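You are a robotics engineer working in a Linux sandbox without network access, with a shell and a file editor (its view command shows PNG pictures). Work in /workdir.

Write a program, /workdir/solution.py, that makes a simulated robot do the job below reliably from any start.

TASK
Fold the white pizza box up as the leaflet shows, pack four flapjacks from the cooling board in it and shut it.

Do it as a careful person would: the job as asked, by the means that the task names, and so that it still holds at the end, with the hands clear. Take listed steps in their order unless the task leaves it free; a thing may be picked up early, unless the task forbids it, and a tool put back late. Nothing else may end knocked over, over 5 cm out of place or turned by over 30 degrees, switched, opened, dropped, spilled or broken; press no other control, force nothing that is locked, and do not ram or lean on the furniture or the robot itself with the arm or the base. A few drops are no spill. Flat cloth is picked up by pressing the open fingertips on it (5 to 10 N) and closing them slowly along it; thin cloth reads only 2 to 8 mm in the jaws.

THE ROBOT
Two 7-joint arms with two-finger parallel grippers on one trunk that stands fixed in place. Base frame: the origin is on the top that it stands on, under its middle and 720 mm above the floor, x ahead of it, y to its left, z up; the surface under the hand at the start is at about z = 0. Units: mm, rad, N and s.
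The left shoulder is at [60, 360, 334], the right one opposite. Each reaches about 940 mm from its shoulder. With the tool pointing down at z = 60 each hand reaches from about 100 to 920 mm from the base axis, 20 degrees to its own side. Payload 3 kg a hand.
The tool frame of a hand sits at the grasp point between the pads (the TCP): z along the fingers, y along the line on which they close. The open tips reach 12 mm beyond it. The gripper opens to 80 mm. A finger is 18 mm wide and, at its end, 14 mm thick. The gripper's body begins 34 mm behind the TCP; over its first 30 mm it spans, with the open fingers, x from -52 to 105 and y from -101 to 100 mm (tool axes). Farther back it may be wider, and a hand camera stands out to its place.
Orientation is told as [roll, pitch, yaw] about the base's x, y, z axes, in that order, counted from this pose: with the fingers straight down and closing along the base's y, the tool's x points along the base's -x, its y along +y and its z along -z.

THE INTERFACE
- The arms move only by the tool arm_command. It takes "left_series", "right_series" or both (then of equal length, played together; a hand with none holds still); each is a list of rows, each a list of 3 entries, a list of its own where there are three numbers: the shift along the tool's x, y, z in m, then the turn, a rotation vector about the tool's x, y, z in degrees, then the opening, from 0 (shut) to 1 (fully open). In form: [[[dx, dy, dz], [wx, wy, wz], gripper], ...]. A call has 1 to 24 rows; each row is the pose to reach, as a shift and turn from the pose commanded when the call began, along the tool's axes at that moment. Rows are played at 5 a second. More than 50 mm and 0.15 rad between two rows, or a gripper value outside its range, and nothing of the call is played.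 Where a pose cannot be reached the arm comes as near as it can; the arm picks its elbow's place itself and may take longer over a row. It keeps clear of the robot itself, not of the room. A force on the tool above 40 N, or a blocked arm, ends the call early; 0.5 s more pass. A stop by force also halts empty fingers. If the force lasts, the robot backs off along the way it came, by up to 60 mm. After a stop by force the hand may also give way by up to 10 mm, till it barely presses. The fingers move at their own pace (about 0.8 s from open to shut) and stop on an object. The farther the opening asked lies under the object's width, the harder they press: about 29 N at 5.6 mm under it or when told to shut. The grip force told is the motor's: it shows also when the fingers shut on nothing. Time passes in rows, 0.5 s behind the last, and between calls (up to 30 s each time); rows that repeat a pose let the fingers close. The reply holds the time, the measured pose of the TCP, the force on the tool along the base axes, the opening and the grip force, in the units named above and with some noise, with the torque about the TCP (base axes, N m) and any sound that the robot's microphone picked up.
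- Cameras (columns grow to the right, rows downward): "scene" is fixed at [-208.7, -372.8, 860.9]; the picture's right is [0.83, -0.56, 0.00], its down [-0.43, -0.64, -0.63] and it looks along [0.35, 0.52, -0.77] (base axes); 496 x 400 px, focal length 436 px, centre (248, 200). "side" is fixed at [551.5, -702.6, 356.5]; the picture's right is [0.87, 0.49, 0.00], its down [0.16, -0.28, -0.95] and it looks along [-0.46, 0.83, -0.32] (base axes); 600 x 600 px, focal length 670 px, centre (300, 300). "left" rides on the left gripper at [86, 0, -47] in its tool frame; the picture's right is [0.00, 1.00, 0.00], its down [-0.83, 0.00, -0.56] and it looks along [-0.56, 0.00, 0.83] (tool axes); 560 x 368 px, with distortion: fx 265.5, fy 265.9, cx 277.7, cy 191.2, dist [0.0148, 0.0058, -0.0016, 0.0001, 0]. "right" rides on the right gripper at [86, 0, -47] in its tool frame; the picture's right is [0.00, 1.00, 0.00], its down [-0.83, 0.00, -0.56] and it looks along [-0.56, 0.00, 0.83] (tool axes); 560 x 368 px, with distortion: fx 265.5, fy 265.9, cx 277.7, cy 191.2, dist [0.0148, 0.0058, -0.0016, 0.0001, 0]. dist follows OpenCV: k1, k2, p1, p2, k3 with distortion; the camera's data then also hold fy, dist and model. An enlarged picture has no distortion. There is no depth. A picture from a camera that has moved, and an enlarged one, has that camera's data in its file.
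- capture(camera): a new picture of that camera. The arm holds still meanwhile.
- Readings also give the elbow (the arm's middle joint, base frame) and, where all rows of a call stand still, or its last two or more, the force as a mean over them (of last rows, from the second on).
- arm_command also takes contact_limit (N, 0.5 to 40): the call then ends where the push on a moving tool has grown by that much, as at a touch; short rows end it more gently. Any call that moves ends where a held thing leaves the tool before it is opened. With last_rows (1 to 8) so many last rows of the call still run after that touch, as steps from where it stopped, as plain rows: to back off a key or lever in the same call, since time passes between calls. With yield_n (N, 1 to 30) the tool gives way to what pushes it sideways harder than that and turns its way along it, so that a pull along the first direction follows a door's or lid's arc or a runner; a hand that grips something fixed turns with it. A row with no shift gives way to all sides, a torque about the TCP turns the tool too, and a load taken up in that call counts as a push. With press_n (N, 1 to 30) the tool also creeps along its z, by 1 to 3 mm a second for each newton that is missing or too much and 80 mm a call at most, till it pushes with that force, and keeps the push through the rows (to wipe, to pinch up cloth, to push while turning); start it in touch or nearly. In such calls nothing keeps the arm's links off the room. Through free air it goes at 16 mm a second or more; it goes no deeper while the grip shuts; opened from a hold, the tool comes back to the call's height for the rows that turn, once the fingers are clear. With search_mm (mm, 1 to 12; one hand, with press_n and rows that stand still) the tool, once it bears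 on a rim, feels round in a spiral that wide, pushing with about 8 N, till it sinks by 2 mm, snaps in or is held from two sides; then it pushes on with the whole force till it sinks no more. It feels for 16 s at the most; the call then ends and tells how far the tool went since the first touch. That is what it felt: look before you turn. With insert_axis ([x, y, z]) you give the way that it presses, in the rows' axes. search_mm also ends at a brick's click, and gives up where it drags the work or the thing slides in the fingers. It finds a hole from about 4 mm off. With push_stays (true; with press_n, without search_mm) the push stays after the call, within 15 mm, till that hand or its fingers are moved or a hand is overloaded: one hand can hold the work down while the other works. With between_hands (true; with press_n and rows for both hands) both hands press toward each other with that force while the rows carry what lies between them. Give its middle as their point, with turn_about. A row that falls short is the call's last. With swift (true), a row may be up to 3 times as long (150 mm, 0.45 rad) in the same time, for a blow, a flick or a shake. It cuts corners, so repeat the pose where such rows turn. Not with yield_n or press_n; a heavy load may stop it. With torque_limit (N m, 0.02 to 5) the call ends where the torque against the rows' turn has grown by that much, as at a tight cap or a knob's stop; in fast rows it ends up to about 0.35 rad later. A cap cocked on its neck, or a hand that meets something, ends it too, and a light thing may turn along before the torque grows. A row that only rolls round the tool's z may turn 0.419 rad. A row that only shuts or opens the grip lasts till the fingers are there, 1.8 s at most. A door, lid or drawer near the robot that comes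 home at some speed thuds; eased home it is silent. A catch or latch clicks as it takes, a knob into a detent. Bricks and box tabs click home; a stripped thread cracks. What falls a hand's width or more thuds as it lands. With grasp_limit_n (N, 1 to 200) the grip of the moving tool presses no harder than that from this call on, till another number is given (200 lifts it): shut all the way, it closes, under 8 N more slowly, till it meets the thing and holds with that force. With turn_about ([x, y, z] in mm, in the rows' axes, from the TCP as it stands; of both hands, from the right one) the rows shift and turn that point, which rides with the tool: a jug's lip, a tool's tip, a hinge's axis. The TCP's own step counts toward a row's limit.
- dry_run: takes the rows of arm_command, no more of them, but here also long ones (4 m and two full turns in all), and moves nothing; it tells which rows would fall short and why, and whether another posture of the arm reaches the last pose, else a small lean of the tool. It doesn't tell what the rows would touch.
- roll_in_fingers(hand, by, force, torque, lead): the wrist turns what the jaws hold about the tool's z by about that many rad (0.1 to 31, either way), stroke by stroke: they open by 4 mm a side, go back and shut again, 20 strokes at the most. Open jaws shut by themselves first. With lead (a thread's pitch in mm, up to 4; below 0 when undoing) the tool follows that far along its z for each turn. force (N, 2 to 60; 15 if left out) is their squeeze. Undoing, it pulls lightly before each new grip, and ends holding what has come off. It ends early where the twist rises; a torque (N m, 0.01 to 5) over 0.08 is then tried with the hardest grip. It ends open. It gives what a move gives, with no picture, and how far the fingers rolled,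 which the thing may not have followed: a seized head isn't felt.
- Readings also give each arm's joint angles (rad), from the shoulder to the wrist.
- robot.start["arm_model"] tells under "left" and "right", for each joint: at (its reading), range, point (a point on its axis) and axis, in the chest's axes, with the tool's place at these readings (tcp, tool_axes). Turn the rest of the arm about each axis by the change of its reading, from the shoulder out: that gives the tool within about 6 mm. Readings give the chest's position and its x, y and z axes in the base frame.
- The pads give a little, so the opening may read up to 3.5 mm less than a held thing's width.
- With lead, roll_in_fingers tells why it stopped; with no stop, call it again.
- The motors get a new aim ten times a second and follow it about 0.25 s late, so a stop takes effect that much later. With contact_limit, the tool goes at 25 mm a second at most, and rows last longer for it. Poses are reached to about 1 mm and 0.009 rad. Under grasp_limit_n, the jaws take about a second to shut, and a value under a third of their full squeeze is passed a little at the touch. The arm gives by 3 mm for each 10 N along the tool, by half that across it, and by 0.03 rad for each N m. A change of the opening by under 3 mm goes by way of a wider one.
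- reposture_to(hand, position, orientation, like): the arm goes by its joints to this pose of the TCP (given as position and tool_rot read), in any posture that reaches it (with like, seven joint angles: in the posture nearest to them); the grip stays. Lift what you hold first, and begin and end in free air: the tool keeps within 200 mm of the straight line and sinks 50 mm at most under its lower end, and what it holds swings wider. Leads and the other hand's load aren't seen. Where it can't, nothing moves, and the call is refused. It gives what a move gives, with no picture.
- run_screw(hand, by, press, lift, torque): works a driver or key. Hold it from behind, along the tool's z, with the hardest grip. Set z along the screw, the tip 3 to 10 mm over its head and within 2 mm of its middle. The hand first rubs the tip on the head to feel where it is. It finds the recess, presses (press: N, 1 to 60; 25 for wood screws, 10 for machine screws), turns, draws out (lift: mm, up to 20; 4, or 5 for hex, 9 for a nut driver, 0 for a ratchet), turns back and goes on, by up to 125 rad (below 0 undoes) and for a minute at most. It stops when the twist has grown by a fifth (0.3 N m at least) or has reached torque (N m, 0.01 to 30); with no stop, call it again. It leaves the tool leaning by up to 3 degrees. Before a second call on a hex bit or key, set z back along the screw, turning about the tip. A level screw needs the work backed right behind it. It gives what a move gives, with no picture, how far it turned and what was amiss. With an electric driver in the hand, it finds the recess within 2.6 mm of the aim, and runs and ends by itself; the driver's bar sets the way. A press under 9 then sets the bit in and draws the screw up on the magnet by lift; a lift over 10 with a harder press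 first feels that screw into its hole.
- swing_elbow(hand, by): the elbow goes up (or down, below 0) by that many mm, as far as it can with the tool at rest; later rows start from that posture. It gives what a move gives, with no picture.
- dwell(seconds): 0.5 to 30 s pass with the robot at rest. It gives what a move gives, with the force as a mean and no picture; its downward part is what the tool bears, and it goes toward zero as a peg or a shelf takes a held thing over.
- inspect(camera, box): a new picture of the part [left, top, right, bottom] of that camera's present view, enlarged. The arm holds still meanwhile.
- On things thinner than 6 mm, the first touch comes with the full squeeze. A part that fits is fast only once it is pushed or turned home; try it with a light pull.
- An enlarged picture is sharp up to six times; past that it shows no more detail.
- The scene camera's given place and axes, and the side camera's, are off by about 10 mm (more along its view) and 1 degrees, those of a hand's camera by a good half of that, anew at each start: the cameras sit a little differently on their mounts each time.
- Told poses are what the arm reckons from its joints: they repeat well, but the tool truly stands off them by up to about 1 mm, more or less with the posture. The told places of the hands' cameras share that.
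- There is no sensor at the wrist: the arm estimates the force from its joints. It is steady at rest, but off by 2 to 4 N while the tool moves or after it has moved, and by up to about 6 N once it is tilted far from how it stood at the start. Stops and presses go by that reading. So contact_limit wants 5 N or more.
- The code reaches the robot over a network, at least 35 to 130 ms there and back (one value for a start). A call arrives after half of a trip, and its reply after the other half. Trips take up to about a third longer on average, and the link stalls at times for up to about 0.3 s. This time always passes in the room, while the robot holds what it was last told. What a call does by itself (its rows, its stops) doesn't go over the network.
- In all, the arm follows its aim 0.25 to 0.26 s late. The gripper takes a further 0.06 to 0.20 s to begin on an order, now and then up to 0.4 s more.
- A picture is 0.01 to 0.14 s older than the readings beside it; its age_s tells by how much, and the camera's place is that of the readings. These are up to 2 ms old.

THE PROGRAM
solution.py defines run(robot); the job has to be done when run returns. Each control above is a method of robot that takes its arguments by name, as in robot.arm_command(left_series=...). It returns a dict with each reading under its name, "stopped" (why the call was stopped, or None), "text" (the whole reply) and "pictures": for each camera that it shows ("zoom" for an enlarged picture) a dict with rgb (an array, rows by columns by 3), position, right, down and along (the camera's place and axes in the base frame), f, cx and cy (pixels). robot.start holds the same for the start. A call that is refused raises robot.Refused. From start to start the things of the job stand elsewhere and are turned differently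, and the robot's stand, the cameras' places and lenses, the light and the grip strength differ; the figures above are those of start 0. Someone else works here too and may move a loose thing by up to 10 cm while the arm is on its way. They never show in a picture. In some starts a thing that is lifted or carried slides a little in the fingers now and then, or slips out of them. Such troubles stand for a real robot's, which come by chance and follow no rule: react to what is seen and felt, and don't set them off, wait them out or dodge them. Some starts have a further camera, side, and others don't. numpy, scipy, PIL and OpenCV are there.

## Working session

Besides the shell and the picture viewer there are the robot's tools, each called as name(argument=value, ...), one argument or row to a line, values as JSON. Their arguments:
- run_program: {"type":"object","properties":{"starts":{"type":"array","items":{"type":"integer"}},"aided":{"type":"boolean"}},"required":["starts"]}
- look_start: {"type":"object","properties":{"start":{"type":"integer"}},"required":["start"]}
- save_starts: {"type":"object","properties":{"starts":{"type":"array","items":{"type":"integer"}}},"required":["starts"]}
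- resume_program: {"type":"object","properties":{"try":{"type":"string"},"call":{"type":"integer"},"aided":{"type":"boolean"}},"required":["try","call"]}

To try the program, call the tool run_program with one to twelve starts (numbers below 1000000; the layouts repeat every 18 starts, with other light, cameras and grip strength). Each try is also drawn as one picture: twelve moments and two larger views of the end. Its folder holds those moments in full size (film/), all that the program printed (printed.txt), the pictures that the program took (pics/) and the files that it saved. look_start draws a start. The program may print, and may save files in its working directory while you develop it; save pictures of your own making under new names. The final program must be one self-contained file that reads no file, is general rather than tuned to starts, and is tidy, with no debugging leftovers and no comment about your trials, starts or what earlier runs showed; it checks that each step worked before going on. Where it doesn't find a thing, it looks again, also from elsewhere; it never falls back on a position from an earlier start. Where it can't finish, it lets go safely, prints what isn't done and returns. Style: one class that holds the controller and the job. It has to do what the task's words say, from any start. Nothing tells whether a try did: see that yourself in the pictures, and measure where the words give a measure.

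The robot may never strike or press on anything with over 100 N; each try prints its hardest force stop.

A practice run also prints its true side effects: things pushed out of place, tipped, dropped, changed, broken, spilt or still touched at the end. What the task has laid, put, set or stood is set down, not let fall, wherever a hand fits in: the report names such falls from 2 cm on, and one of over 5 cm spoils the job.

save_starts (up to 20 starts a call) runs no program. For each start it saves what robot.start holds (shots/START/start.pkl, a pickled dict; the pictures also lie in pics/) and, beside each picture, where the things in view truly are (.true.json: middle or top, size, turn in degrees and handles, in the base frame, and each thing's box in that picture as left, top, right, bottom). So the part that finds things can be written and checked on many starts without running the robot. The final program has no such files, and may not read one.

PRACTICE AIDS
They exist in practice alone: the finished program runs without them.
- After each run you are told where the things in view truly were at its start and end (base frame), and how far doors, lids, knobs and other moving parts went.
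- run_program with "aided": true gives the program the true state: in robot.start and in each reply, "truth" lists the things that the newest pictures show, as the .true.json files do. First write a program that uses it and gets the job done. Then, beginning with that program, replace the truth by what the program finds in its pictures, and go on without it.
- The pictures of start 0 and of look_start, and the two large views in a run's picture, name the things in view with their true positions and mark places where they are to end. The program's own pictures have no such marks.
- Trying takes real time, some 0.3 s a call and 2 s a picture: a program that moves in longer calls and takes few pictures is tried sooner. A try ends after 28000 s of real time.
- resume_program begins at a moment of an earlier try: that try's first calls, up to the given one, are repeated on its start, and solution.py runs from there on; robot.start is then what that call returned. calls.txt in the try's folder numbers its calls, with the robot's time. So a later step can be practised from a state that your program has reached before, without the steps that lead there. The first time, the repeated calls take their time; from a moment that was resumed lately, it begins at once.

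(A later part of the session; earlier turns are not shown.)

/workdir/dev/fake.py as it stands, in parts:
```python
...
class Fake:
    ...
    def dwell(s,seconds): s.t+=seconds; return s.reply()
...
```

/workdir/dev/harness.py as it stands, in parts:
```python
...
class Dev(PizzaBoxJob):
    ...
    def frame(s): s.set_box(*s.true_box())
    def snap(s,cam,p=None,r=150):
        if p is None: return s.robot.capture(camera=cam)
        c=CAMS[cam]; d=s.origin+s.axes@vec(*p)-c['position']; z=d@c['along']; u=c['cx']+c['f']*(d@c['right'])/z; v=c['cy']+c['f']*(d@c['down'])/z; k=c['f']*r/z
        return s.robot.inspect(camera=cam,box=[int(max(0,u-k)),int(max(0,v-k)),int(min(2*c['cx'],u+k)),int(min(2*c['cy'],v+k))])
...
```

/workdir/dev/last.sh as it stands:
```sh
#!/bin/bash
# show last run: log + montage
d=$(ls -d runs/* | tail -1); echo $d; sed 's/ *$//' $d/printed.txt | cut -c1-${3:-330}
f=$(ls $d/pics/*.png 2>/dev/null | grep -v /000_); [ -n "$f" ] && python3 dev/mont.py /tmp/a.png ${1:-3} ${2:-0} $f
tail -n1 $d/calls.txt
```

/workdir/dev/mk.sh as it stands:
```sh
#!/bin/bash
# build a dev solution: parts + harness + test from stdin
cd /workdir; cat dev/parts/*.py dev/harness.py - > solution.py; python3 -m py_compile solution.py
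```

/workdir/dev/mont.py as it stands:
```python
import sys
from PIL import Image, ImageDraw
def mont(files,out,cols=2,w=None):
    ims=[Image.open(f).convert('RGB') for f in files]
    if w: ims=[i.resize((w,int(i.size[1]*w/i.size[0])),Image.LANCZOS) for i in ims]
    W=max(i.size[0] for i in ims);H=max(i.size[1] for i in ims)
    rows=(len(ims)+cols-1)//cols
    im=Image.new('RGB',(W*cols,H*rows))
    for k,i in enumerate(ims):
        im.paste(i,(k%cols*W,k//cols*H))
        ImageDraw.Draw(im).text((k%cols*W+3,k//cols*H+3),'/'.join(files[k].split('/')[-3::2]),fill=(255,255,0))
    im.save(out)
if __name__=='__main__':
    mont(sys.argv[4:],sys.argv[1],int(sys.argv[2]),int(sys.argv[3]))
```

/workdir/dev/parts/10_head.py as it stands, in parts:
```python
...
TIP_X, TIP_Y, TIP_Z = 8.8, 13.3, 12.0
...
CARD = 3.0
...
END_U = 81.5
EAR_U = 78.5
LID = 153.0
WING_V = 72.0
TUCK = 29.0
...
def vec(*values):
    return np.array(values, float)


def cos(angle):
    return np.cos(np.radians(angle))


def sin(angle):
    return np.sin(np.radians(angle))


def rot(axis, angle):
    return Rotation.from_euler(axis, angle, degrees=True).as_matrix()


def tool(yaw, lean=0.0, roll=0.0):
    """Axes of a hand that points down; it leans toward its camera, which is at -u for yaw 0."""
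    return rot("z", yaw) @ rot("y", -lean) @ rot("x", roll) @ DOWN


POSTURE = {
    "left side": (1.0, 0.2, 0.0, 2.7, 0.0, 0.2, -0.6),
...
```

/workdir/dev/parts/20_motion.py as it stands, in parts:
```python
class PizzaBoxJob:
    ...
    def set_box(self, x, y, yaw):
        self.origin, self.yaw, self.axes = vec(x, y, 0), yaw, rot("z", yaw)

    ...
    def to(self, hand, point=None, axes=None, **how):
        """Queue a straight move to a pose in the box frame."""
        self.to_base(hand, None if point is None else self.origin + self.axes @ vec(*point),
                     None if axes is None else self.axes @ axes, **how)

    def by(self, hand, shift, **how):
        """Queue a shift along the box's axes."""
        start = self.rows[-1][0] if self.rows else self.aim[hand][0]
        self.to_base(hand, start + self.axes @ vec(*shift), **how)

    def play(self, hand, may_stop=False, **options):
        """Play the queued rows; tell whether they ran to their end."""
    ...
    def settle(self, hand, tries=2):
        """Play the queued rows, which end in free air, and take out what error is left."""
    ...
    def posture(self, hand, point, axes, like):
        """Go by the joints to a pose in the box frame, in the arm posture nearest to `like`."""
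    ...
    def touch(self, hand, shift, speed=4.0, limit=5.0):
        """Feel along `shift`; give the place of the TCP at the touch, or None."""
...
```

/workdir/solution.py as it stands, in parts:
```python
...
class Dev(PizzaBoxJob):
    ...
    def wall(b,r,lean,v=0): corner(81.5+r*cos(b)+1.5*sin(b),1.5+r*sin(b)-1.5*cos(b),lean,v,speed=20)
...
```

View /tmp/a.png

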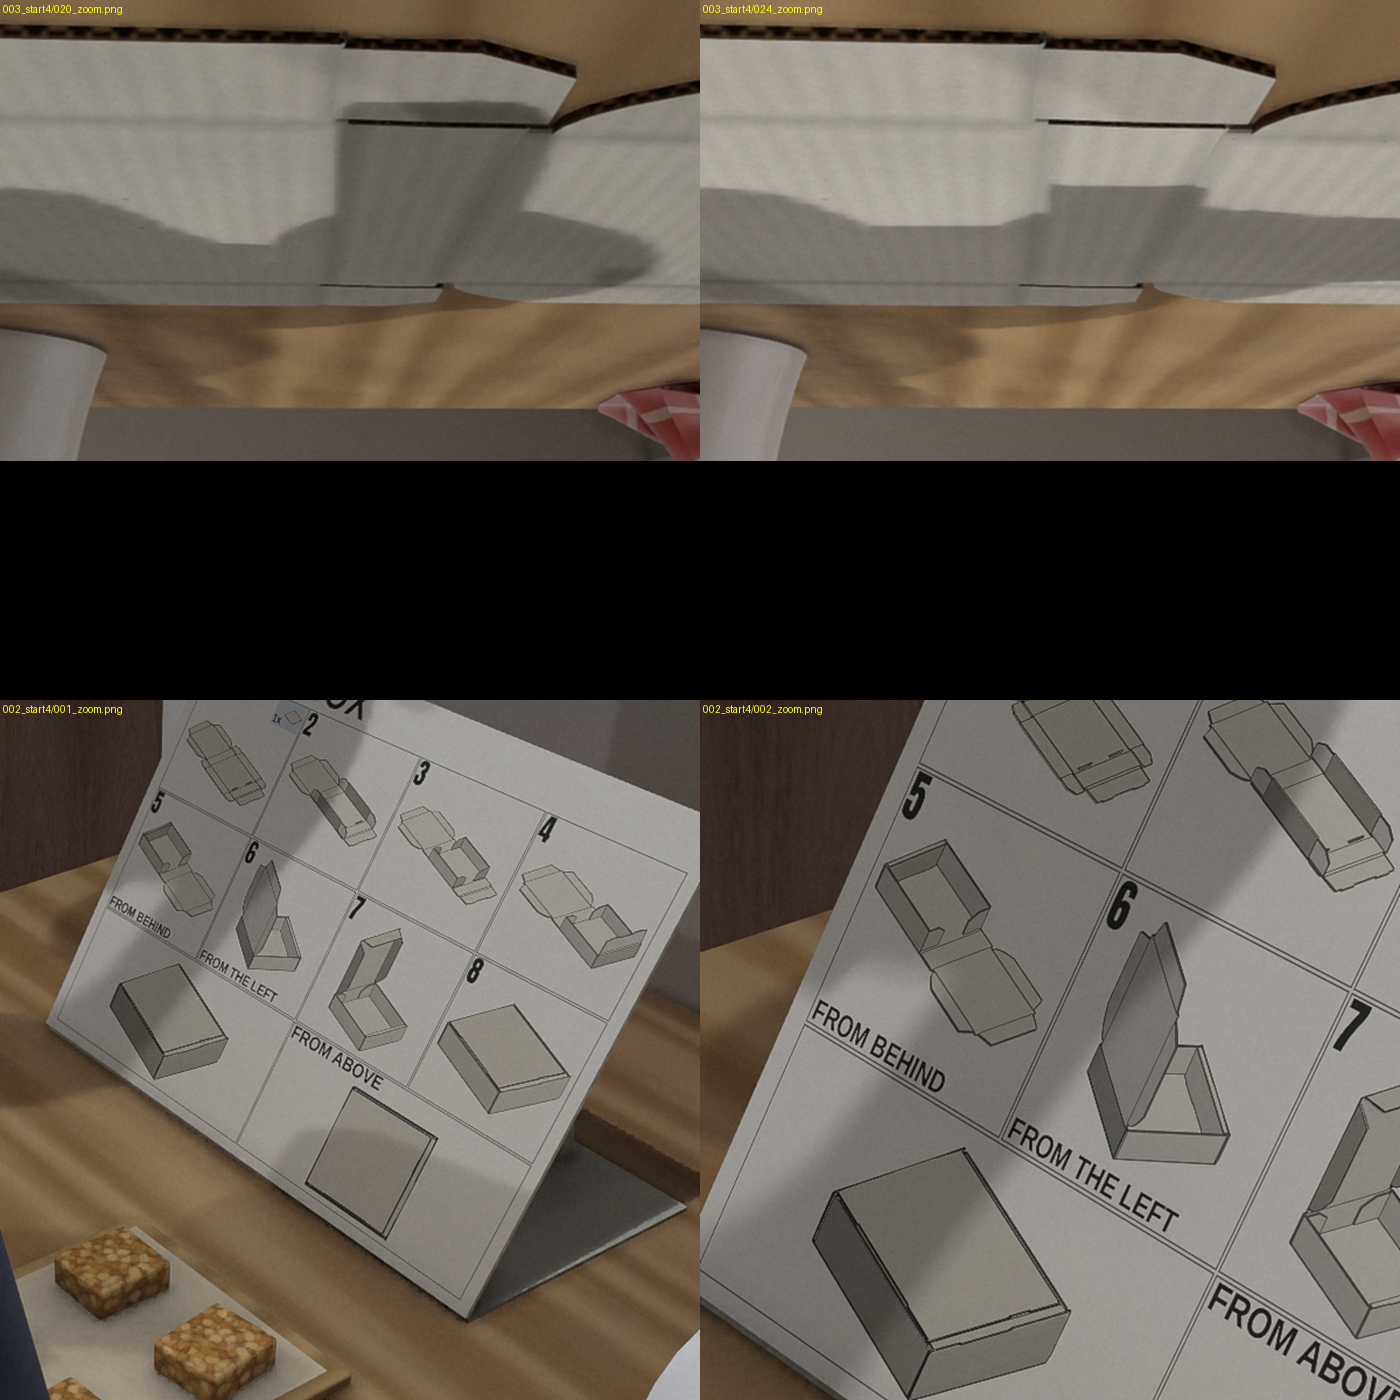

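View /tmp/b.png

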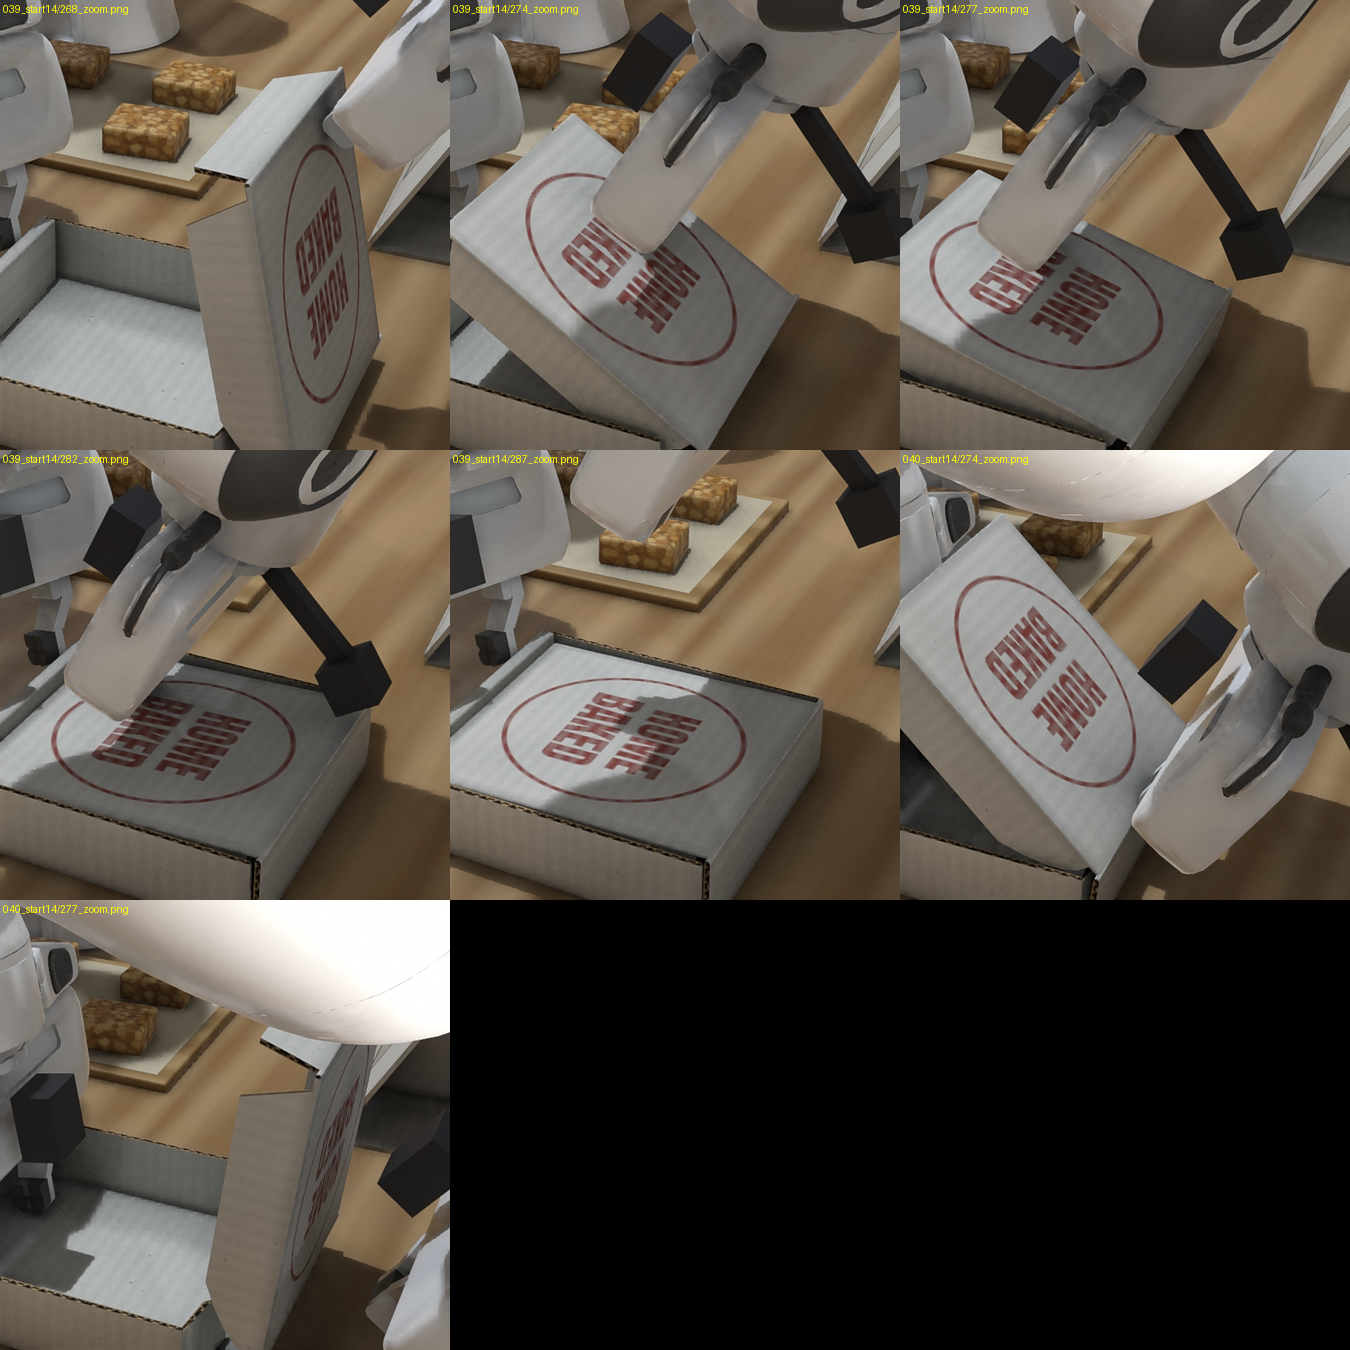

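```bash
cd /workdir/dev; ./mk.sh <<'E'
def test(j):
    j.frame()
    def corner(u,z,lean,v=0,**how):
        axes=tool(180,lean); j.to('right',vec(u,v,z)-axes@vec(-TIP_X,0,TIP_Z),axes,**how)
    def lid(b,l,R,lean,v=0,gap=0):
        f=b+l; corner(81.5+38.5*cos(b)+R*cos(f)+(1.5+gap)*sin(f),1.5+38.5*sin(b)+R*sin(f)-(1.5+gap)*cos(f),lean,v,speed=50)
    def path(K,**kw):
        K=np.array(K,float)
        for a,b in zip(K,K[1:]):
            for t in (.25,.5,.75,1): lid(*(a+(b-a)*t),**kw)
            j.play('right')
    lid(33,50,11,30,45,8)
    path([(33,50,11,30),(45,60,10,30),(60,62,10,30),(75,62,10,30),(88,62,10,30),(89,75,11,30),(89,85,14,30),(89,88,25,30),(90,88,40,30),(90,89,80,25),(90,90,125,25)],v=45)
    j.snap('side',(0,0,30),130)
    j.robot.dwell(seconds=10)
    j.by('right',(0,0,10),speed=10); j.play('right')
    j.by('right',(30,0,100),speed=50); j.play('right')
    j.robot.dwell(seconds=10)
    j.snap('side',(0,0,30),130)
E
```

```text
(no output)
```

resume_program(
  try="040_start14",
  call=226,
  aided=true,
)

```text
start 14: the program ran to its end; ended at 549 s after 9 calls; force stops 1, the hardest at 42 N; side effects: bake box front is still touched; bake box lid is still touched; picture: runs/041_start14/film.png
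truly, at the start (base frame, mm): white pizza box middle [148.0, -130.0, 2.0], turned -84.0 degrees; flapjack middle [98.0, 226.0, 19.0], turned -84.0 degrees; white pizza box inside top [150.0, -129.0, 3.0], turned -84.0 degrees; flapjack middle [202.0, 134.0, 19.0], turned -83.0 degrees; flapjack middle [98.0, 134.0, 19.0], turned -87.0 degrees; flapjack middle [202.0, 226.0, 19.0], turned -91.0 degrees; leaflet middle [466.0, 284.0, 133.0], turned -88.0 degrees; white pizza box lid flap middle [434.0, -99.0, 2.0], turned to 0.0 degrees (shut 90.0, open 0.0); white pizza box left lid wing middle [337.0, -22.0, 2.0], turned to 0.0 degrees (shut 90.0, open 0.0); white pizza box lid middle [343.0, -108.0, 2.0], turned to 0.0 degrees (shut 90.0, open 0.0)
truly, at the end (base frame, mm): white pizza box middle [288.0, -122.0, 2.0], turned -91.0 degrees; flapjack middle [98.0, 226.0, 19.0], turned -84.0 degrees; white pizza box inside top [290.0, -122.0, 3.0], turned -91.0 degrees; flapjack middle [202.0, 134.0, 19.0], turned -83.0 degrees; flapjack middle [98.0, 134.0, 19.0], turned -87.0 degrees; flapjack middle [202.0, 226.0, 19.0], turned -91.0 degrees; white pizza box wall top middle [210.0, -122.0, 40.0], turned to 81.3 degrees (shut 90.0, open 0.0); white pizza box front wall middle [206.0, -122.0, 21.0], turned to 89.3 degrees (shut 90.0, open 0.0); white pizza box lid flap middle [218.0, -122.0, 55.0], turned to 89.1 degrees (shut 90.0, open 0.0); white pizza box inner wall middle [214.0, -122.0, 22.0], turned to 97.5 degrees (shut 90.0, open 0.0); white pizza box left back ear middle [367.0, -68.0, 21.0], turned to 89.4 degrees (shut 90.0, open 0.0); white pizza box left lid wing middle [291.0, -49.0, 41.0], turned to 86.3 degrees (shut 90.0, open 0.0); white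 pizza box lid middle [296.0, -122.0, 54.0], turned to 80.1 degrees (shut 90.0, open 0.0); white pizza box left side middle [289.0, -45.0, 21.0], turned to 88.4 degrees (shut 90.0, open 0.0); white pizza box back wall middle [370.0, -123.0, 21.0], turned to 88.7 degrees (shut 90.0, open 0.0); white pizza box right back ear middle [366.0, -178.0, 21.0], turned to 89.4 degrees (shut 90.0, open 0.0)
truly, parts that move: white pizza box lid flap turns from 90 (shut) to 0 (open) degrees: 0 at the start, 0 to 89.1 on the way, 89.1 at the end; white pizza box left lid wing turns from 90 (shut) to 0 (open) degrees: 0 at the start, 0 to 87.3 on the way, 86.3 at the end; white pizza box lid turns from 90 (shut) to 0 (open) degrees: 0 at the start, 0 to 82.5 on the way, 80.1 at the end; white pizza box inner wall turns from 90 (shut) to 0 (open) degrees: 96.8 at the start, 96.8 to 97.5 on the way, 97.5 at the end; white pizza box front wall turns from 90 (shut) to 0 (open) degrees: 89.2 at the start, 89.2 to 90.8 on the way, 89.3 at the end; white pizza box wall top turns from 90 (shut) to 0 (open) degrees: 82.1 at the start, 81.3 to 82.1 on the way, 81.3 at the end; white pizza box right side turns from 90 (shut) to 0 (open) degrees: 88.4 at the start, 88.1 to 88.4 on the way, 88.2 at the end; white pizza box left side turns from 90 (shut) to 0 (open) degrees: 88.2 at the start, 88.2 to 88.4 on the way, 88.4 at the end
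```

```bash
cd /workdir; dev/last.sh 3 450 200
```

```text
runs/041_start14
1 path  t538 R[121.9  45.2  44.4] F[ 0  0 -1] w0.0 BOX(298,-122,2 y1 t0) bw=47 fw=89 iw=97 l=50 lbe=84 llw=87 ls=88 rbe=84 rlw=89 wt=82
2 path  t539 R[110.8  44.9  50.4] F[ 0 -1  1] w0.0 bw=61 l=53 lbe=86 rbe=86
3 path  t540 R[99.6 44.9 52.8] F[2 0 0] w0.0 bw=74 l=58 lbe=88 lf=89 rbe=88
4 path  t542 R[89.5 44.6 52.8] F[ 1 -1  1] w0.0 bw=84 l=62 lbe=89 rbe=89
5 path  t543 R[87.4 44.7 52.8] F[ 2 -1  4] w0.0 bw=87 l=64
6 path  t544 R[84.6 44.9 52.4] F[ 3 -2  8] w0.0 bw=91 lbe=90 rbe=90
7 path  t546 R[77.1 44.6 52.5] F[12 -2  5] w0.0 BOX(291,-122,2 y1 t0) fw=91 l=67 lbe=103 rbe=102
8 path  t547 R[66.8 44.2 54.2] F[25 -1  8] w0.0 BOX(284,-123,2 y1 t0) bw=92 l=76 lbe=122 rbe=121
9 path  t549 R[40.5 46.  61.7] F[-1  0  3] w0.7 BOX(288,-122,2 y-1 t0) bw=89 fw=89 l=80 lbe=89 rbe=89 stopped in row 7 (right hand): the force on the tool passed its limit at 42 N (the readings are fr
Traceback (most recent call last):
  File "solution.py", line 409, in path
    j.play('right')
    ~~~~~~^^^^^^^^^
  File "solution.py", line 142, in play
    raise Trouble(f"the {hand} hand was held up: {stop}")
<run_path>.Trouble: the right hand was held up: stopped in row 7 (right hand): the force on the tool passed its limit at 42 N (the readings are from after the stop); the commanded pose is now the meas

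235 549.2 s arm_command
```

```bash
cd /workdir/dev; ./mk.sh <<'E'
def test(j):
    j.frame()
    def corner(u,z,lean,v=0,**how):
        axes=tool(180,lean); j.to('right',vec(u,v,z)-axes@vec(-TIP_X,0,TIP_Z),axes,**how)
    def lid(b,l,R,lean,v=0,gap=0):
        f=b+l; corner(81.5+38.5*cos(b)+R*cos(f)+(1.5+gap)*sin(f),1.5+38.5*sin(b)+R*sin(f)-(1.5+gap)*cos(f),lean,v,speed=50)
    def path(K,**kw):
        K=np.array(K,float)
        for a,b in zip(K,K[1:]):
            for t in (.25,.5,.75,1): lid(*(a+(b-a)*t),**kw)
            j.play('right')
    lid(33,50,36,30,45,20)
    path([(33,50,36,30),(45,60,36,30),(60,65,36,30),(75,68,36,30),(86,70,36,30),(87,76,36,30),(87,82,36,30),(87,88,36,30),(88,92,36,30),(88,96,36,30)],v=45)
    j.snap('side',(0,0,30),130)
    j.robot.dwell(seconds=10)
    j.by('right',(0,0,5),speed=5); j.play('right')
    j.by('right',(0,0,10),speed=10); j.play('right')
    j.by('right',(30,0,60),speed=50); j.play('right')
    j.robot.dwell(seconds=10)
    j.snap('side',(0,0,30),130)
E
```

```text
(no output)
```

resume_program(
  try="040_start14",
  call=226,
  aided=true,
)

```text
start 14: the program ran to its end; ended at 575 s after 16 calls; force stops 0; side effects: none; picture: runs/042_start14/film.png
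truly, at the start (base frame, mm): white pizza box middle [148.0, -130.0, 2.0], turned -84.0 degrees; flapjack middle [98.0, 226.0, 19.0], turned -84.0 degrees; white pizza box inside top [150.0, -129.0, 3.0], turned -84.0 degrees; flapjack middle [202.0, 134.0, 19.0], turned -83.0 degrees; flapjack middle [98.0, 134.0, 19.0], turned -87.0 degrees; flapjack middle [202.0, 226.0, 19.0], turned -91.0 degrees; leaflet middle [466.0, 284.0, 133.0], turned -88.0 degrees; white pizza box lid flap middle [434.0, -99.0, 2.0], turned to 0.0 degrees (shut 90.0, open 0.0); white pizza box left lid wing middle [337.0, -22.0, 2.0], turned to 0.0 degrees (shut 90.0, open 0.0); white pizza box lid middle [343.0, -108.0, 2.0], turned to 0.0 degrees (shut 90.0, open 0.0)
truly, at the end (base frame, mm): white pizza box middle [298.0, -123.0, 2.0], turned -89.0 degrees; flapjack middle [98.0, 226.0, 19.0], turned -84.0 degrees; white pizza box inside top [299.0, -123.0, 3.0], turned -89.0 degrees; flapjack middle [202.0, 134.0, 19.0], turned -83.0 degrees; flapjack middle [98.0, 134.0, 19.0], turned -87.0 degrees; flapjack middle [202.0, 226.0, 19.0], turned -91.0 degrees; white pizza box wall top middle [219.0, -124.0, 40.0], turned to 81.9 degrees (shut 90.0, open 0.0); white pizza box left lid wing middle [362.0, -49.0, 101.0], turned to 87.1 degrees (shut 90.0, open 0.0); white pizza box front wall middle [216.0, -124.0, 21.0], turned to 89.3 degrees (shut 90.0, open 0.0); white pizza box inner wall middle [223.0, -124.0, 22.0], turned to 97.0 degrees (shut 90.0, open 0.0); white pizza box lid middle [377.0, -122.0, 103.0], turned to 58.3 degrees (shut 90.0, open 0.0); white pizza box lid flap middle [337.0, -122.0, 170.0], turned to 88.9 degrees (shut 90.0, open 0.0); white pizza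 box left back ear middle [377.0, -67.0, 21.0], turned to 86.1 degrees (shut 90.0, open 0.0); white pizza box back wall middle [391.0, -122.0, 17.0], turned to 51.7 degrees (shut 90.0, open 0.0); white pizza box right lid wing middle [363.0, -194.0, 101.0], turned to 88.6 degrees (shut 90.0, open 0.0); white pizza box left side middle [297.0, -46.0, 21.0], turned to 89.5 degrees (shut 90.0, open 0.0)
truly, parts that move: white pizza box lid flap turns from 90 (shut) to 0 (open) degrees: 0 at the start, 0 to 89.1 on the way, 88.9 at the end; white pizza box left lid wing turns from 90 (shut) to 0 (open) degrees: 0 at the start, 0 to 87.1 on the way, 87.1 at the end; white pizza box lid turns from 90 (shut) to 0 (open) degrees: 0 at the start, 0 to 94.9 on the way, 58.3 at the end; white pizza box wall top turns from 90 (shut) to 0 (open) degrees: 82 at the start, 81.9 to 82 on the way, 81.9 at the end; white pizza box front wall turns from 90 (shut) to 0 (open) degrees: 89.2 at the start, 89.2 to 89.3 on the way, 89.3 at the end; white pizza box inner wall turns from 90 (shut) to 0 (open) degrees: 96.9 at the start, 96.9 to 97 on the way, 97 at the end; white pizza box back wall turns from 90 (shut) to 0 (open) degrees: 34.1 at the start, 34.1 to 89 on the way, 51.7 at the end; white pizza box right back ear turns from 90 (shut) to 0 (open) degrees: 81.7 at the start, 81.7 to 91.4 on the way, 89.2 at the end
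```

```bash
cd /workdir; dev/last.sh 3 450 200
```

```text
runs/042_start14
1 path  t538 R[115.3  44.5  70.3] F[ 0  0 -1] w0.0 BOX(298,-122,2 y1 t0) bw=50 fw=89 iw=97 l=51 lbe=85 lf=89 llw=87 rbe=85 rlw=89 wt=82
2 path  t539 R[95.5 44.7 71.5] F[1 0 0] w0.0 bw=64 l=58 lbe=87 ls=88 rbe=87
3 path  t540 R[77.6 44.5 67.7] F[1 0 1] w0.0 bw=75 l=66 lbe=88 rbe=88
4 path  t542 R[66.3 44.7 62.8] F[0 0 2] w0.0 bw=85 l=73 lbe=89 rbe=89
5 path  t543 R[63.5 44.6 59.5] F[1 1 1] w0.0 bw=87 l=82
6 path  t545 R[62.9 44.5 56.8] F[-1 -1  5] w0.0 l=90
7 path  t546 R[61.8 44.8 55. ] F[-2 -3 11] w0.0 bw=89 l=93 lbe=91 rbe=91
8 path  t548 R[62.2 45.  54.5] F[ 0 -3 21] w0.0 l=94 ls=89
9 path  t549 R[62.7 45.2 54.3] F[ 0 -3 26] w0.0 bw=88 lbe=90 lf=88 rbe=90
10 snap insp t0
11 test dwel t560 L[-117.5    7.6   44.2] F[-2  1  2] w79.9 R[62.7 45.6 54.6] F[ 0 -3 26] w0.0 l=95
12 test  t561 R[62.5 45.7 54.9] F[ 2  0 14] w0.0
13 test  t563 R[60.8 44.3 60.4] F[ 0 -1  0] w0.0 bw=86 l=82
14 test  t565 R[ 90.8  44.5 119.9] F[-1  0  0] w0.0 bw=52 l=58 lbe=86
15 test dwel t575 L[-117.5    7.6   44.1] F[-2  0  2] w79.9 R[ 90.9  44.6 119.8] F[-1  0 -1] w0.0
16 snap insp t0

242 575.3 s inspect
```

```bash
cd /workdir; tail -n 12 runs/034_start14/calls.txt; sed 's/ *$//' runs/034_start14/printed.txt | cut -c1-200
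cd dev; cat > parts/45_lid.py <<'E'
    def slide_box(self, x, y):
        """Slide the box over the table by the left hand's grip on its front wall."""
        point, axes = self.aim["left"]
        point, axes = self.axes.T @ (point - self.origin), self.axes.T @ axes
        self.set_box(x, y, 0.0)
        self.to("left", point, axes, speed=50, rest=1)
        self.play("left")

    def raise_lid(self):
        """Lift the far end of the blank and stand the back wall and the lid up."""
        hand, length = "right", BACK + LID + TUCK

        def back(u, z, lean=0.0, **how):
            axes = tool(90, lean)
            self.to(hand, vec(u, -30, z + table) - axes @ vec(0, TIP_Y, TIP_Z), axes, **how)

        table = 0.0
        back(END_U + length + 7, 70, jaw=0)
        back(END_U + length + 7, 3, speed=100)
        self.settle(hand, 1)
        table = self.touch(hand, (0, 0, -7), speed=3.5)[2] - TIP_Z
        back(END_U + length + 6, 0.6)
        self.settle(hand, 1)
        edge = self.touch(hand, (-14, 0, 0), speed=5, limit=6)
        reach = edge[0] - TIP_Y - END_U - 1.5
        for angle in (0, 1, 2, *range(4, 37, 2)):
            back(END_U + reach * cos(angle), 0.6 + (reach - 1) * sin(angle), speed=40)
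        self.to(hand, rest=10)
        self.play(hand)
        back(END_U + length - 15, 125, speed=40)
        back(END_U + length + 7, 100)
        back(END_U + length + 7, 10, rest=1)
        back(END_U + length - 3, 10, speed=20)
        self.play(hand)
        for angle in range(9, 91, 3):
            back(END_U + (length - 3) * cos(angle), max(10, length * sin(angle) - 15),
                 np.interp(angle, (50, 90), (0, 15)), speed=60)
        self.play(hand)
        for angle in range(3, 29, 3):
            back(*lid_point(90, angle, LID + 14, -1.5)[::2], 15, speed=60)
        self.play(hand)
        self.now = self.robot.dwell(seconds=12)
        for angle in range(110, 50, -4):
            back(END_U + length * cos(angle) + 2, length * sin(angle) - 12, 15)
        self.by(hand, (0, 0, 80))
        self.play(hand)

    def fold_wing(self, sign, wall=52, lid=14):
        """Pinch a wing of the standing lid from above and turn it in."""
        hand = "right"
        upright = rot("y", 90 - wall - lid)

        def pinch(angle, height, **how):
            turn = upright @ rot("z", sign * angle)
            self.to(hand, lid_point(wall, lid, height) + vec(0, sign * WING_V, 0) + turn @ vec(0, sign * 23, 0),
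                    turn @ tool(90, -sign * 14), **how)

        pinch(0, 220, jaw=80)
        pinch(0, 134, speed=120, rest=1)
        self.play(hand)
        self.to(hand, jaw=0, rest=2)
        self.play(hand)
        for angle in range(5, 91, 5):
            pinch(angle, 134)
        self.play(hand)
        self.now = self.robot.dwell(seconds=8)
        for angle in range(85, 54, -5):
            pinch(angle, 134)
        self.to(hand, jaw=14, rest=3)
        pinch(55, 220, speed=120)
        self.play(hand)

    def fold_flap(self, wall=52, lid=14):
        """Pinch the flap from above and bend it in, while the lid leans back."""
        hand = "right"

        def pinch(angle, height, **how):
            back = wall - 0.3 * angle
            turn = rot("y", 90 - back - lid - angle)
            self.to(hand, lid_point(back, lid, LID) + turn @ vec(0, -25, height), turn @ tool(90), **how)

        pinch(0, 70, jaw=80)
        pinch(0, 26, speed=120, rest=1)
        self.play(hand)
        self.to(hand, jaw=0, rest=2)
        self.play(hand)
        for angle in range(5, 96, 5):
            pinch(angle, 26)
        self.play(hand)
        self.now = self.robot.dwell(seconds=8)
        for angle in range(90, 54, -5):
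            pinch(angle, 26)
        self.to(hand, jaw=30, rest=3)
        pinch(55, 80, speed=60)
        self.play(hand)

E
python3 - <<'E'
p='parts/10_head.py'; s=open(p).read()
s=s.replace("LID = 153.0\n","BACK = 38.5\nLID = 153.0\n")
s=s.replace('''POSTURE = {''','''def lid_point(wall, lid, height, depth=0.0):
    """A point `height` up the lid and `depth` inside it, for these angles of the back wall and the lid."""
    return vec(END_U + BACK * cos(wall) + height * cos(wall + lid) - depth * sin(wall + lid), 0,
               CARD / 2 + BACK * sin(wall) + height * sin(wall + lid) + depth * cos(wall + lid))


POSTURE = {''')
open(p,'w').write(s)
E
./mk.sh <<'E'
def test(j):
    j.frame()
    if hasattr(j,'fake'):
        j.posture('right',(-78,-64,78),tool(90,12),(0.0, 0.1, 0.4, 2.8, -2.4, -0.2, 1.3))
        j.posture('left',(-78,44,21),tool(-90),[1.17,0.45,0,2.45,0,0.24,-0.4]); print('---')
        j.frame=lambda:0
    j.to('left',jaw=0,rest=3); j.play('left')
    j.by('right',(0,0,30)); j.to('right',(10,-80,110)); j.play('right')
    j.posture('right',(60,-60,110),tool(90),(0.6,0.2,0,2.4,0,0.5,-0.8))
    j.frame()
    j.slide_box(255,-120)
    j.raise_lid()
    j.slide_box(300,-130)
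    j.snap('side',(100,0,100),150)
E
python3 fake.py 2 14
```

```text
108 241.7 s reposture_to
109 243.0 s arm_command
110 244.6 s arm_command
111 245.9 s arm_command
112 247.6 s arm_command
113 249.3 s arm_command
114 251.3 s arm_command
115 253.1 s arm_command
116 254.2 s arm_command
117 255.7 s arm_command
118 255.8 s inspect
119 255.9 s capture
1 test  t245 L[-77.4  44.   21.2] F[1 0 1] w10.4 BOX(324,-118,2 y1 t0) fw=91 iw=121 lbe=81 lfe=90 ls=87 rbe=79 rfe=90 rs=87 wt=55
6.4
2 test  t246 R[-77.5 -64.1  56.8] F[ 1 -5 14] w0.0 iw=111 wt=69 stopped in row 4 (left hand): the held thing left the tool; the commanded pose is now the measured one
3 test  t248 R[-77.5 -63.7  55. ] F[ 3 -9 21] w0.0 iw=100 ls=88 rs=88 wt=80 heard: click, click
4 test  t249 L[-77.8  44.7  20.6] F[-1  1  0] w9.4
25.1
5 test  t251 L[-77.8  44.7  20.7] F[0 0 0] w10.8 iw=98 wt=82
0.0
6 test  t253 L[-78.   44.2  20.8] F[1 1 0] w14.8 iw=96 wt=85
0.1
7 let_go  t254 R[-77.7 -61.7  78.2] F[ 0 -2  0] w0.0 fw=89 wt=83
8 test  t256 L[-78.1  44.   20.7] F[1 2 2] w29.5
9 snap insp t0
10 snap capt t0

   3 test 505 r POST arms 99   | world -9 right_bbox w_wall | j4 0.24  [-0.11  0.17  0.48  2.8  -2.34 -0.17  1.15]
   6 test 506 l POST arms 22 left_l7 right_bbox | world -88 left_hand w_leaflet | j4 0.57  [ 1.17  0.45  0.    2.47 -0.    0.23 -0.4 ]
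---
   7 test 508 l  arms 22 left_l7 right_bbox | world 55 left_hand w_table | j4 0.57  [ 1.17  0.45  0.    2.47 -0.    0.23 -0.4 ]
   9 test 509 r  arms 22 left_l7 right_bbox | world 99   | j5 0.18  [ 0.17  0.2   0.15  2.52 -2.68 -0.39  1.46]
  12 test 510 r POST arms -14 left_nub right_hand | world 99   | j5 0.18  [ 0.54 -0.02 -0.01  2.82 -0.    0.34 -1.04]
  14 slide_box 359 l  arms -6 left_l6b right_l5c | world 13 left_hand w_bracket | j4 0.52  [ 1.31  0.43 -0.    2.51  0.    0.2  -0.26]
  17 raise_lid 372 r  arms 29 left_l6b right_l5c | world 21 right_f2 w_sill | j4 0.31  [ 0.42  0.61 -0.03  2.14  0.05  0.39 -1.22]
  18 raise_lid 373 r  arms 99   | world 20 right_f2 w_sill | j4 0.89  [ 0.42  0.62 -0.03  2.14  0.05  0.38 -1.22]
  19 raise_lid 375 r  arms 99   | world 20 right_f2 w_sill | j4 0.89  [ 0.42  0.61 -0.03  2.14  0.05  0.38 -1.22]
  21 raise_lid 376 r  arms 99   | world 20 right_f2 w_sill | j4 0.87  [ 0.43  0.6  -0.03  2.17  0.05  0.37 -1.22]
  26 raise_lid 381 r  arms 99   | world 22 right_hand w_frame | j4 0.68  [ 0.47  0.21 -0.05  2.36  0.02  0.57 -1.16]
  28 raise_lid 381 r  arms 99   | world 41 right_hand w_frame | j4 0.68  [ 0.47  0.21 -0.05  2.36  0.02  0.57 -1.16]
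  31 raise_lid 386 r  arms 99   | world 22 right_f2 w_sill | j4 0.70  [ 0.44  0.58 -0.04  2.18  0.05  0.38 -1.22]
  37 raise_lid 390 r  arms 87 left_l6b right_l5c | world 22 right_hand w_frame | j4 0.27  [ 0.56 -0.3  -0.04  2.77  0.26  0.59 -1.26]
  38 raise_lid 390 r  arms 55 left_l6c right_hand | world 99   | j4 0.13  [ 0.62 -0.46 -0.05  2.91  0.37  0.58 -1.3 ]
  41 raise_lid 393 r  arms 23 left_l6c right_hand | world 99   | j4 0.02  [-0.06 -0.95  0.94  3.02  1.18  1.03 -1.68]
  57 raise_lid 398 r  arms 23 left_l6c right_hand | world 79 right_hand w_frame | j4 0.02  [-1.72  0.33  2.11  2.51 -0.07  0.7  -1.12]
  58 slide_box 359 l  arms 99   | world 19 left_hand w_bracket | j4 0.54  [ 1.22  0.46 -0.    2.44  0.    0.24 -0.35]
time 58
```

```bash
cd /workdir/dev; cat > parts/45_lid.py <<'E'
    def slide_box(self, x, y):
        """Slide the box over the table by the left hand's grip on its front wall."""
        point, axes = self.aim["left"]
        point, axes = self.axes.T @ (point - self.origin), self.axes.T @ axes
        self.set_box(x, y, 0.0)
        self.to("left", point, axes, speed=50, rest=1)
        self.play("left")

    def raise_lid(self):
        """Lift the far end of the blank and stand the back wall and the lid up."""
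        hand, length = "right", BACK + LID + TUCK

        def corner(u, z, **how):
            self.to(hand, vec(u + TIP_X, -10, z + table + TIP_Z), tool(0), **how)

        table = 0.0
        corner(END_U + length + 7, 70, jaw=0)
        corner(END_U + length + 7, 3, speed=100)
        self.settle(hand, 1)
        table = self.touch(hand, (0, 0, -7), speed=3.5)[2] - TIP_Z
        corner(END_U + length + 6, 0.6)
        self.settle(hand, 1)
        edge = self.touch(hand, (-14, 0, 0), speed=5, limit=6)
        reach = edge[0] - TIP_X - END_U - 1.5
        for angle in (0, 1, 2, *range(4, 37, 2)):
            corner(END_U + reach * cos(angle), 0.6 + (reach - 1) * sin(angle), speed=40)
        self.to(hand, rest=10)
        self.play(hand)
        corner(END_U + length - 15, 125, speed=40)
        corner(END_U + length + 7, 100)
        self.play(hand)
        corner(END_U + length + 7, 10, rest=1)
        corner(END_U + length - 3, 10, speed=20)
        self.play(hand)
        for angle in range(9, 94, 3):
            corner(END_U + (length - 3) * cos(angle), max(10, length * sin(angle) - 15), speed=60)
        self.play(hand)
        self.now = self.robot.dwell(seconds=12)
        for angle in range(90, 30, -4):
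            corner(END_U + length * cos(angle) + 2, length * sin(angle) - 12)
        self.by(hand, (0, 0, 120))
        self.play(hand)

    def catch_edge(self, v, reach, axes, wall):
        """Sweep the leaning lid up to `wall` with the rear finger, and pinch its edge at `reach` from the floor."""
        hand = "right"

        def pad(angle, rise=0.0, **how):
            jaw = np.interp(angle, (wall - 25, wall), (60, 20))
            self.to(hand, lid_point(angle, 0, reach - BACK) + vec(0, v, rise) + axes @ vec(0, (jaw - CARD) / 2, 0),
                    axes, jaw=jaw, **how)

        pad(24, 150)
        for angle in np.linspace(24, wall, 14):
            pad(angle, speed=120)
        self.to(hand, lid_point(wall, 0, reach - BACK) + vec(0, v, 0), jaw=CARD, speed=12)
        self.to(hand, jaw=0, rest=2)
        self.play(hand)

    def fold_wing(self, sign, wall=78):
        """Pinch a wing of the standing lid from above and turn it in."""
        hand = "right"
        upright = rot("y", 90 - wall)

        def pinch(angle, height, **how):
            turn = upright @ rot("z", sign * angle)
            self.to(hand, lid_point(wall, 0, height) + vec(0, sign * WING_V, 0) + turn @ vec(0, sign * 23, 0),
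                    turn @ tool(90, -sign * 14), **how)

        self.catch_edge(sign * (WING_V + 23), BACK + 134, upright @ tool(90, -sign * 14), wall)
        for angle in range(5, 91, 5):
            pinch(angle, 134)
        self.play(hand)
        self.now = self.robot.dwell(seconds=8)
        for angle in range(85, 54, -5):
            pinch(angle, 134)
        self.to(hand, jaw=10, rest=3)
        pinch(55, 210, speed=120)
        self.play(hand)

    def fold_flap(self, wall=75):
        """Pinch the flap from above and bend it in, while the lid leans back."""
        hand = "right"

        def pinch(angle, height, **how):
            back = wall - 0.47 * angle
            turn = rot("y", 90 - back - angle)
            self.to(hand, lid_point(back, 0, LID) + turn @ vec(0, -20, height), turn @ tool(90), **how)

        self.catch_edge(-20, BACK + LID + 26, rot("y", 90 - wall) @ tool(90), wall)
        for angle in range(5, 96, 5):
            pinch(angle, 26)
        self.play(hand)
        self.now = self.robot.dwell(seconds=8)
        for angle in range(90, 54, -5):
            pinch(angle, 26)
        self.to(hand, jaw=20, rest=3)
        pinch(55, 80, speed=60)
        self.play(hand)

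E
./mk.sh <<'E'
def test(j):
    j.frame()
    if hasattr(j,'fake'):
        j.posture('right',(-78,-64,78),tool(90,12),(0.0, 0.1, 0.4, 2.8, -2.4, -0.2, 1.3))
        j.posture('left',(-78,44,21),tool(-90),[1.17,0.45,0,2.45,0,0.24,-0.4]); print('---')
        j.frame=lambda:0
    j.to('left',jaw=0,rest=3); j.play('left')
    j.by('right',(0,0,30)); j.to('right',(100,-100,110)); j.play('right')
    j.posture('right',(140,-70,110),tool(70),(0.6,0.2,0,2.4,0,0.5,-0.8))
    j.frame()
    j.slide_box(295,-125)
    j.raise_lid()
    j.snap('side',(100,0,100),150)
    if hasattr(j,'fake'):
        j.fold_wing(-1); j.fold_wing(1); j.fold_flap()
E
python3 fake.py 2 14
```

```text
   3 test 509 r POST arms 99   | world -9 right_bbox w_wall | j4 0.24  [-0.11  0.17  0.48  2.8  -2.34 -0.17  1.15]
   6 test 510 l POST arms 22 left_l7 right_bbox | world -88 left_hand w_leaflet | j4 0.57  [ 1.17  0.45  0.    2.47 -0.    0.23 -0.4 ]
---
   7 test 512 l  arms 22 left_l7 right_bbox | world 55 left_hand w_table | j4 0.57  [ 1.17  0.45  0.    2.47 -0.    0.23 -0.4 ]
   9 test 513 r  arms 22 left_l7 right_bbox | world 99   | j6 0.06  [ 0.15  0.37  0.06  2.24 -2.77 -0.52  1.45]
  12 test 514 r POST arms 24 left_l6b right_l5c | world 64 right_hand w_frame | j6 0.06  [ 0.51  0.13 -0.08  2.61  0.03  0.41 -0.82]
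  14 slide_box 359 l  arms 27 left_l6b right_l5c | world 47 left_hand w_bracket | j4 0.57  [ 1.23  0.45 -0.    2.46  0.    0.23 -0.34]
  17 raise_lid 371 r  arms 48 left_l6b right_l5c | world 19 right_hand w_frame | j4 0.49  [ 0.6   0.69 -0.2   1.99  0.28  0.48  0.2 ]
  18 raise_lid 372 r  arms 99   | world 19 right_hand w_frame | j2 1.03  [ 0.6   0.7  -0.2   1.99  0.28  0.48  0.2 ]
  19 raise_lid 374 r  arms 99   | world 20 right_hand w_sill | j2 1.03  [ 0.6   0.7  -0.2   1.99  0.28  0.48  0.2 ]
  21 raise_lid 375 r  arms 99   | world 20 right_hand w_sill | j4 1.02  [ 0.61  0.69 -0.2   2.02  0.28  0.46  0.2 ]
  27 raise_lid 380 r  arms 99   | world 20 right_hand w_sill | j4 0.82  [ 0.72  0.31 -0.3   2.22  0.16  0.63  0.31]
  29 raise_lid 380 r  arms 99   | world 65 right_bbox w_frame | j4 0.82  [ 0.72  0.31 -0.3   2.22  0.16  0.63  0.31]
  30 raise_lid 383 r  arms 99   | world 19 right_hand w_frame | j4 0.84  [ 0.66  0.48 -0.27  2.04  0.21  0.64  0.25]
  32 raise_lid 386 r  arms 99   | world 19 right_hand w_frame | j4 1.00  [ 0.62  0.66 -0.21  2.03  0.28  0.48  0.2 ]
  38 raise_lid 389 r  arms 66 left_l6b right_l5c | world 31 right_f2 w_sill | j4 0.45  [ 0.84 -0.16 -0.3   2.59 -0.07  0.7   0.6 ]
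  39 raise_lid 389 r  arms 20 left_l6b right_cam | world 99   | j4 0.31  [ 0.85 -0.31 -0.24  2.73 -0.11  0.72  0.7 ]
  56 raise_lid 394 r  arms 31 left_l6b right_cam | world 59 right_bbox w_frame | j4 0.34  [ 0.77  0.14 -0.37  2.14  0.07  0.87  0.37]
  61 catch_edge 410 r  arms 99   | world 25 right_hand w_frame | j4 0.50  [ 0.65  0.08 -0.38  2.53  0.49  0.73 -1.68]
  64 catch_edge 410 r  arms 99   | world 90 right_hand w_frame | j4 0.32  [ 0.66 -0.15 -0.38  2.69  0.36  0.75 -1.54]
  69 fold_wing 425 r  arms 22 left_l6b right_l5c | world 99   | j4 0.18  [ 0.34 -0.26  0.14  2.84  0.04  0.53  0.44]
  80 fold_wing 431 r  arms 24 left_l6b right_l5c | world 99   | j4 0.18  [ 0.46 -0.41 -0.1   2.74  0.13  0.77 -0.32]
  86 catch_edge 410 r  arms 25 left_l5c right_hand | world 5 right_l6b w_leaflet | j4 0.38  [ 0.68  0.28  0.05  2.14 -0.07  1.04 -0.82]
  88 catch_edge 410 r  arms -8 left_l5c right_hand | world 28 right_l7 w_leaflet | j4 0.81  [ 0.7   0.21  0.07  2.2  -0.06  1.05 -0.8 ]
  93 fold_wing 425 r  arms 0 left_l5b right_l5c | world 4 right_hand w_leaflet | j4 0.46  [ 0.64 -0.03  0.11  2.57 -0.04  0.57 -2.36]
 104 fold_wing 431 r  arms 2 left_l5b right_l5c | world 9 right_hand w_leaflet | j4 0.48  [ 0.65 -0.06  0.12  2.35 -0.11  0.96 -1.71]
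 110 catch_edge 410 r  arms 52 left_l5b right_l5c | world 23 right_l6b w_frame | j4 0.68  [ 0.5   0.03 -0.05  2.36  0.14  0.99 -1.2 ]
 112 catch_edge 410 r  arms 84 left_l6b right_hand | world 97 right_hand w_frame | j4 0.59  [ 0.52 -0.05 -0.03  2.43  0.14  1.   -1.18]
 117 fold_flap 445 r  arms 35 left_l6b right_l5c | world 81 right_hand w_frame | j4 0.45  [ 0.68  0.28 -0.33  2.36 -1.98  0.15  0.77]
 129 fold_flap 451 r  arms 38 left_l6b right_l5c | world 81 right_hand w_frame | j4 0.44  [ 0.57 -0.13 -0.09  2.6  -0.28  0.47 -0.86]
time 129
```

```bash
cd /workdir; sed -i 's/vec(u + TIP_X, -10, z/vec(u + TIP_X, -20, z/' dev/parts/45_lid.py solution.py; sed -i "s/j.to('right',(100,-100,110))/j.to('right',(70,-110,110))/" solution.py; cd dev; python3 fake.py 1 14 | head -8
```

```text
   3 test 509 r POST arms 99   | world -9 right_bbox w_wall | j4 0.24  [-0.11  0.17  0.48  2.8  -2.34 -0.17  1.15]
   6 test 510 l POST arms 22 left_l7 right_bbox | world -88 left_hand w_leaflet | j4 0.57  [ 1.17  0.45  0.    2.47 -0.    0.23 -0.4 ]
---
  85 catch_edge 410 r  arms 25 left_l5c right_hand | world 5 right_l6b w_leaflet | j4 0.38  [ 0.69  0.28  0.05  2.14 -0.07  1.04 -0.82]
  88 catch_edge 410 r  arms -8 left_l5c right_hand | world 28 right_l7 w_leaflet | j4 0.81  [ 0.7   0.21  0.06  2.2  -0.05  1.05 -0.8 ]
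  92 fold_wing 425 r  arms 0 left_l5b right_l5c | world 4 right_hand w_leaflet | j4 0.46  [ 0.65 -0.03  0.11  2.57 -0.04  0.57 -2.36]
 104 fold_wing 431 r  arms 2 left_l5b right_l5c | world 9 right_hand w_leaflet | j4 0.48  [ 0.65 -0.06  0.11  2.35 -0.11  0.96 -1.71]
time 128
```

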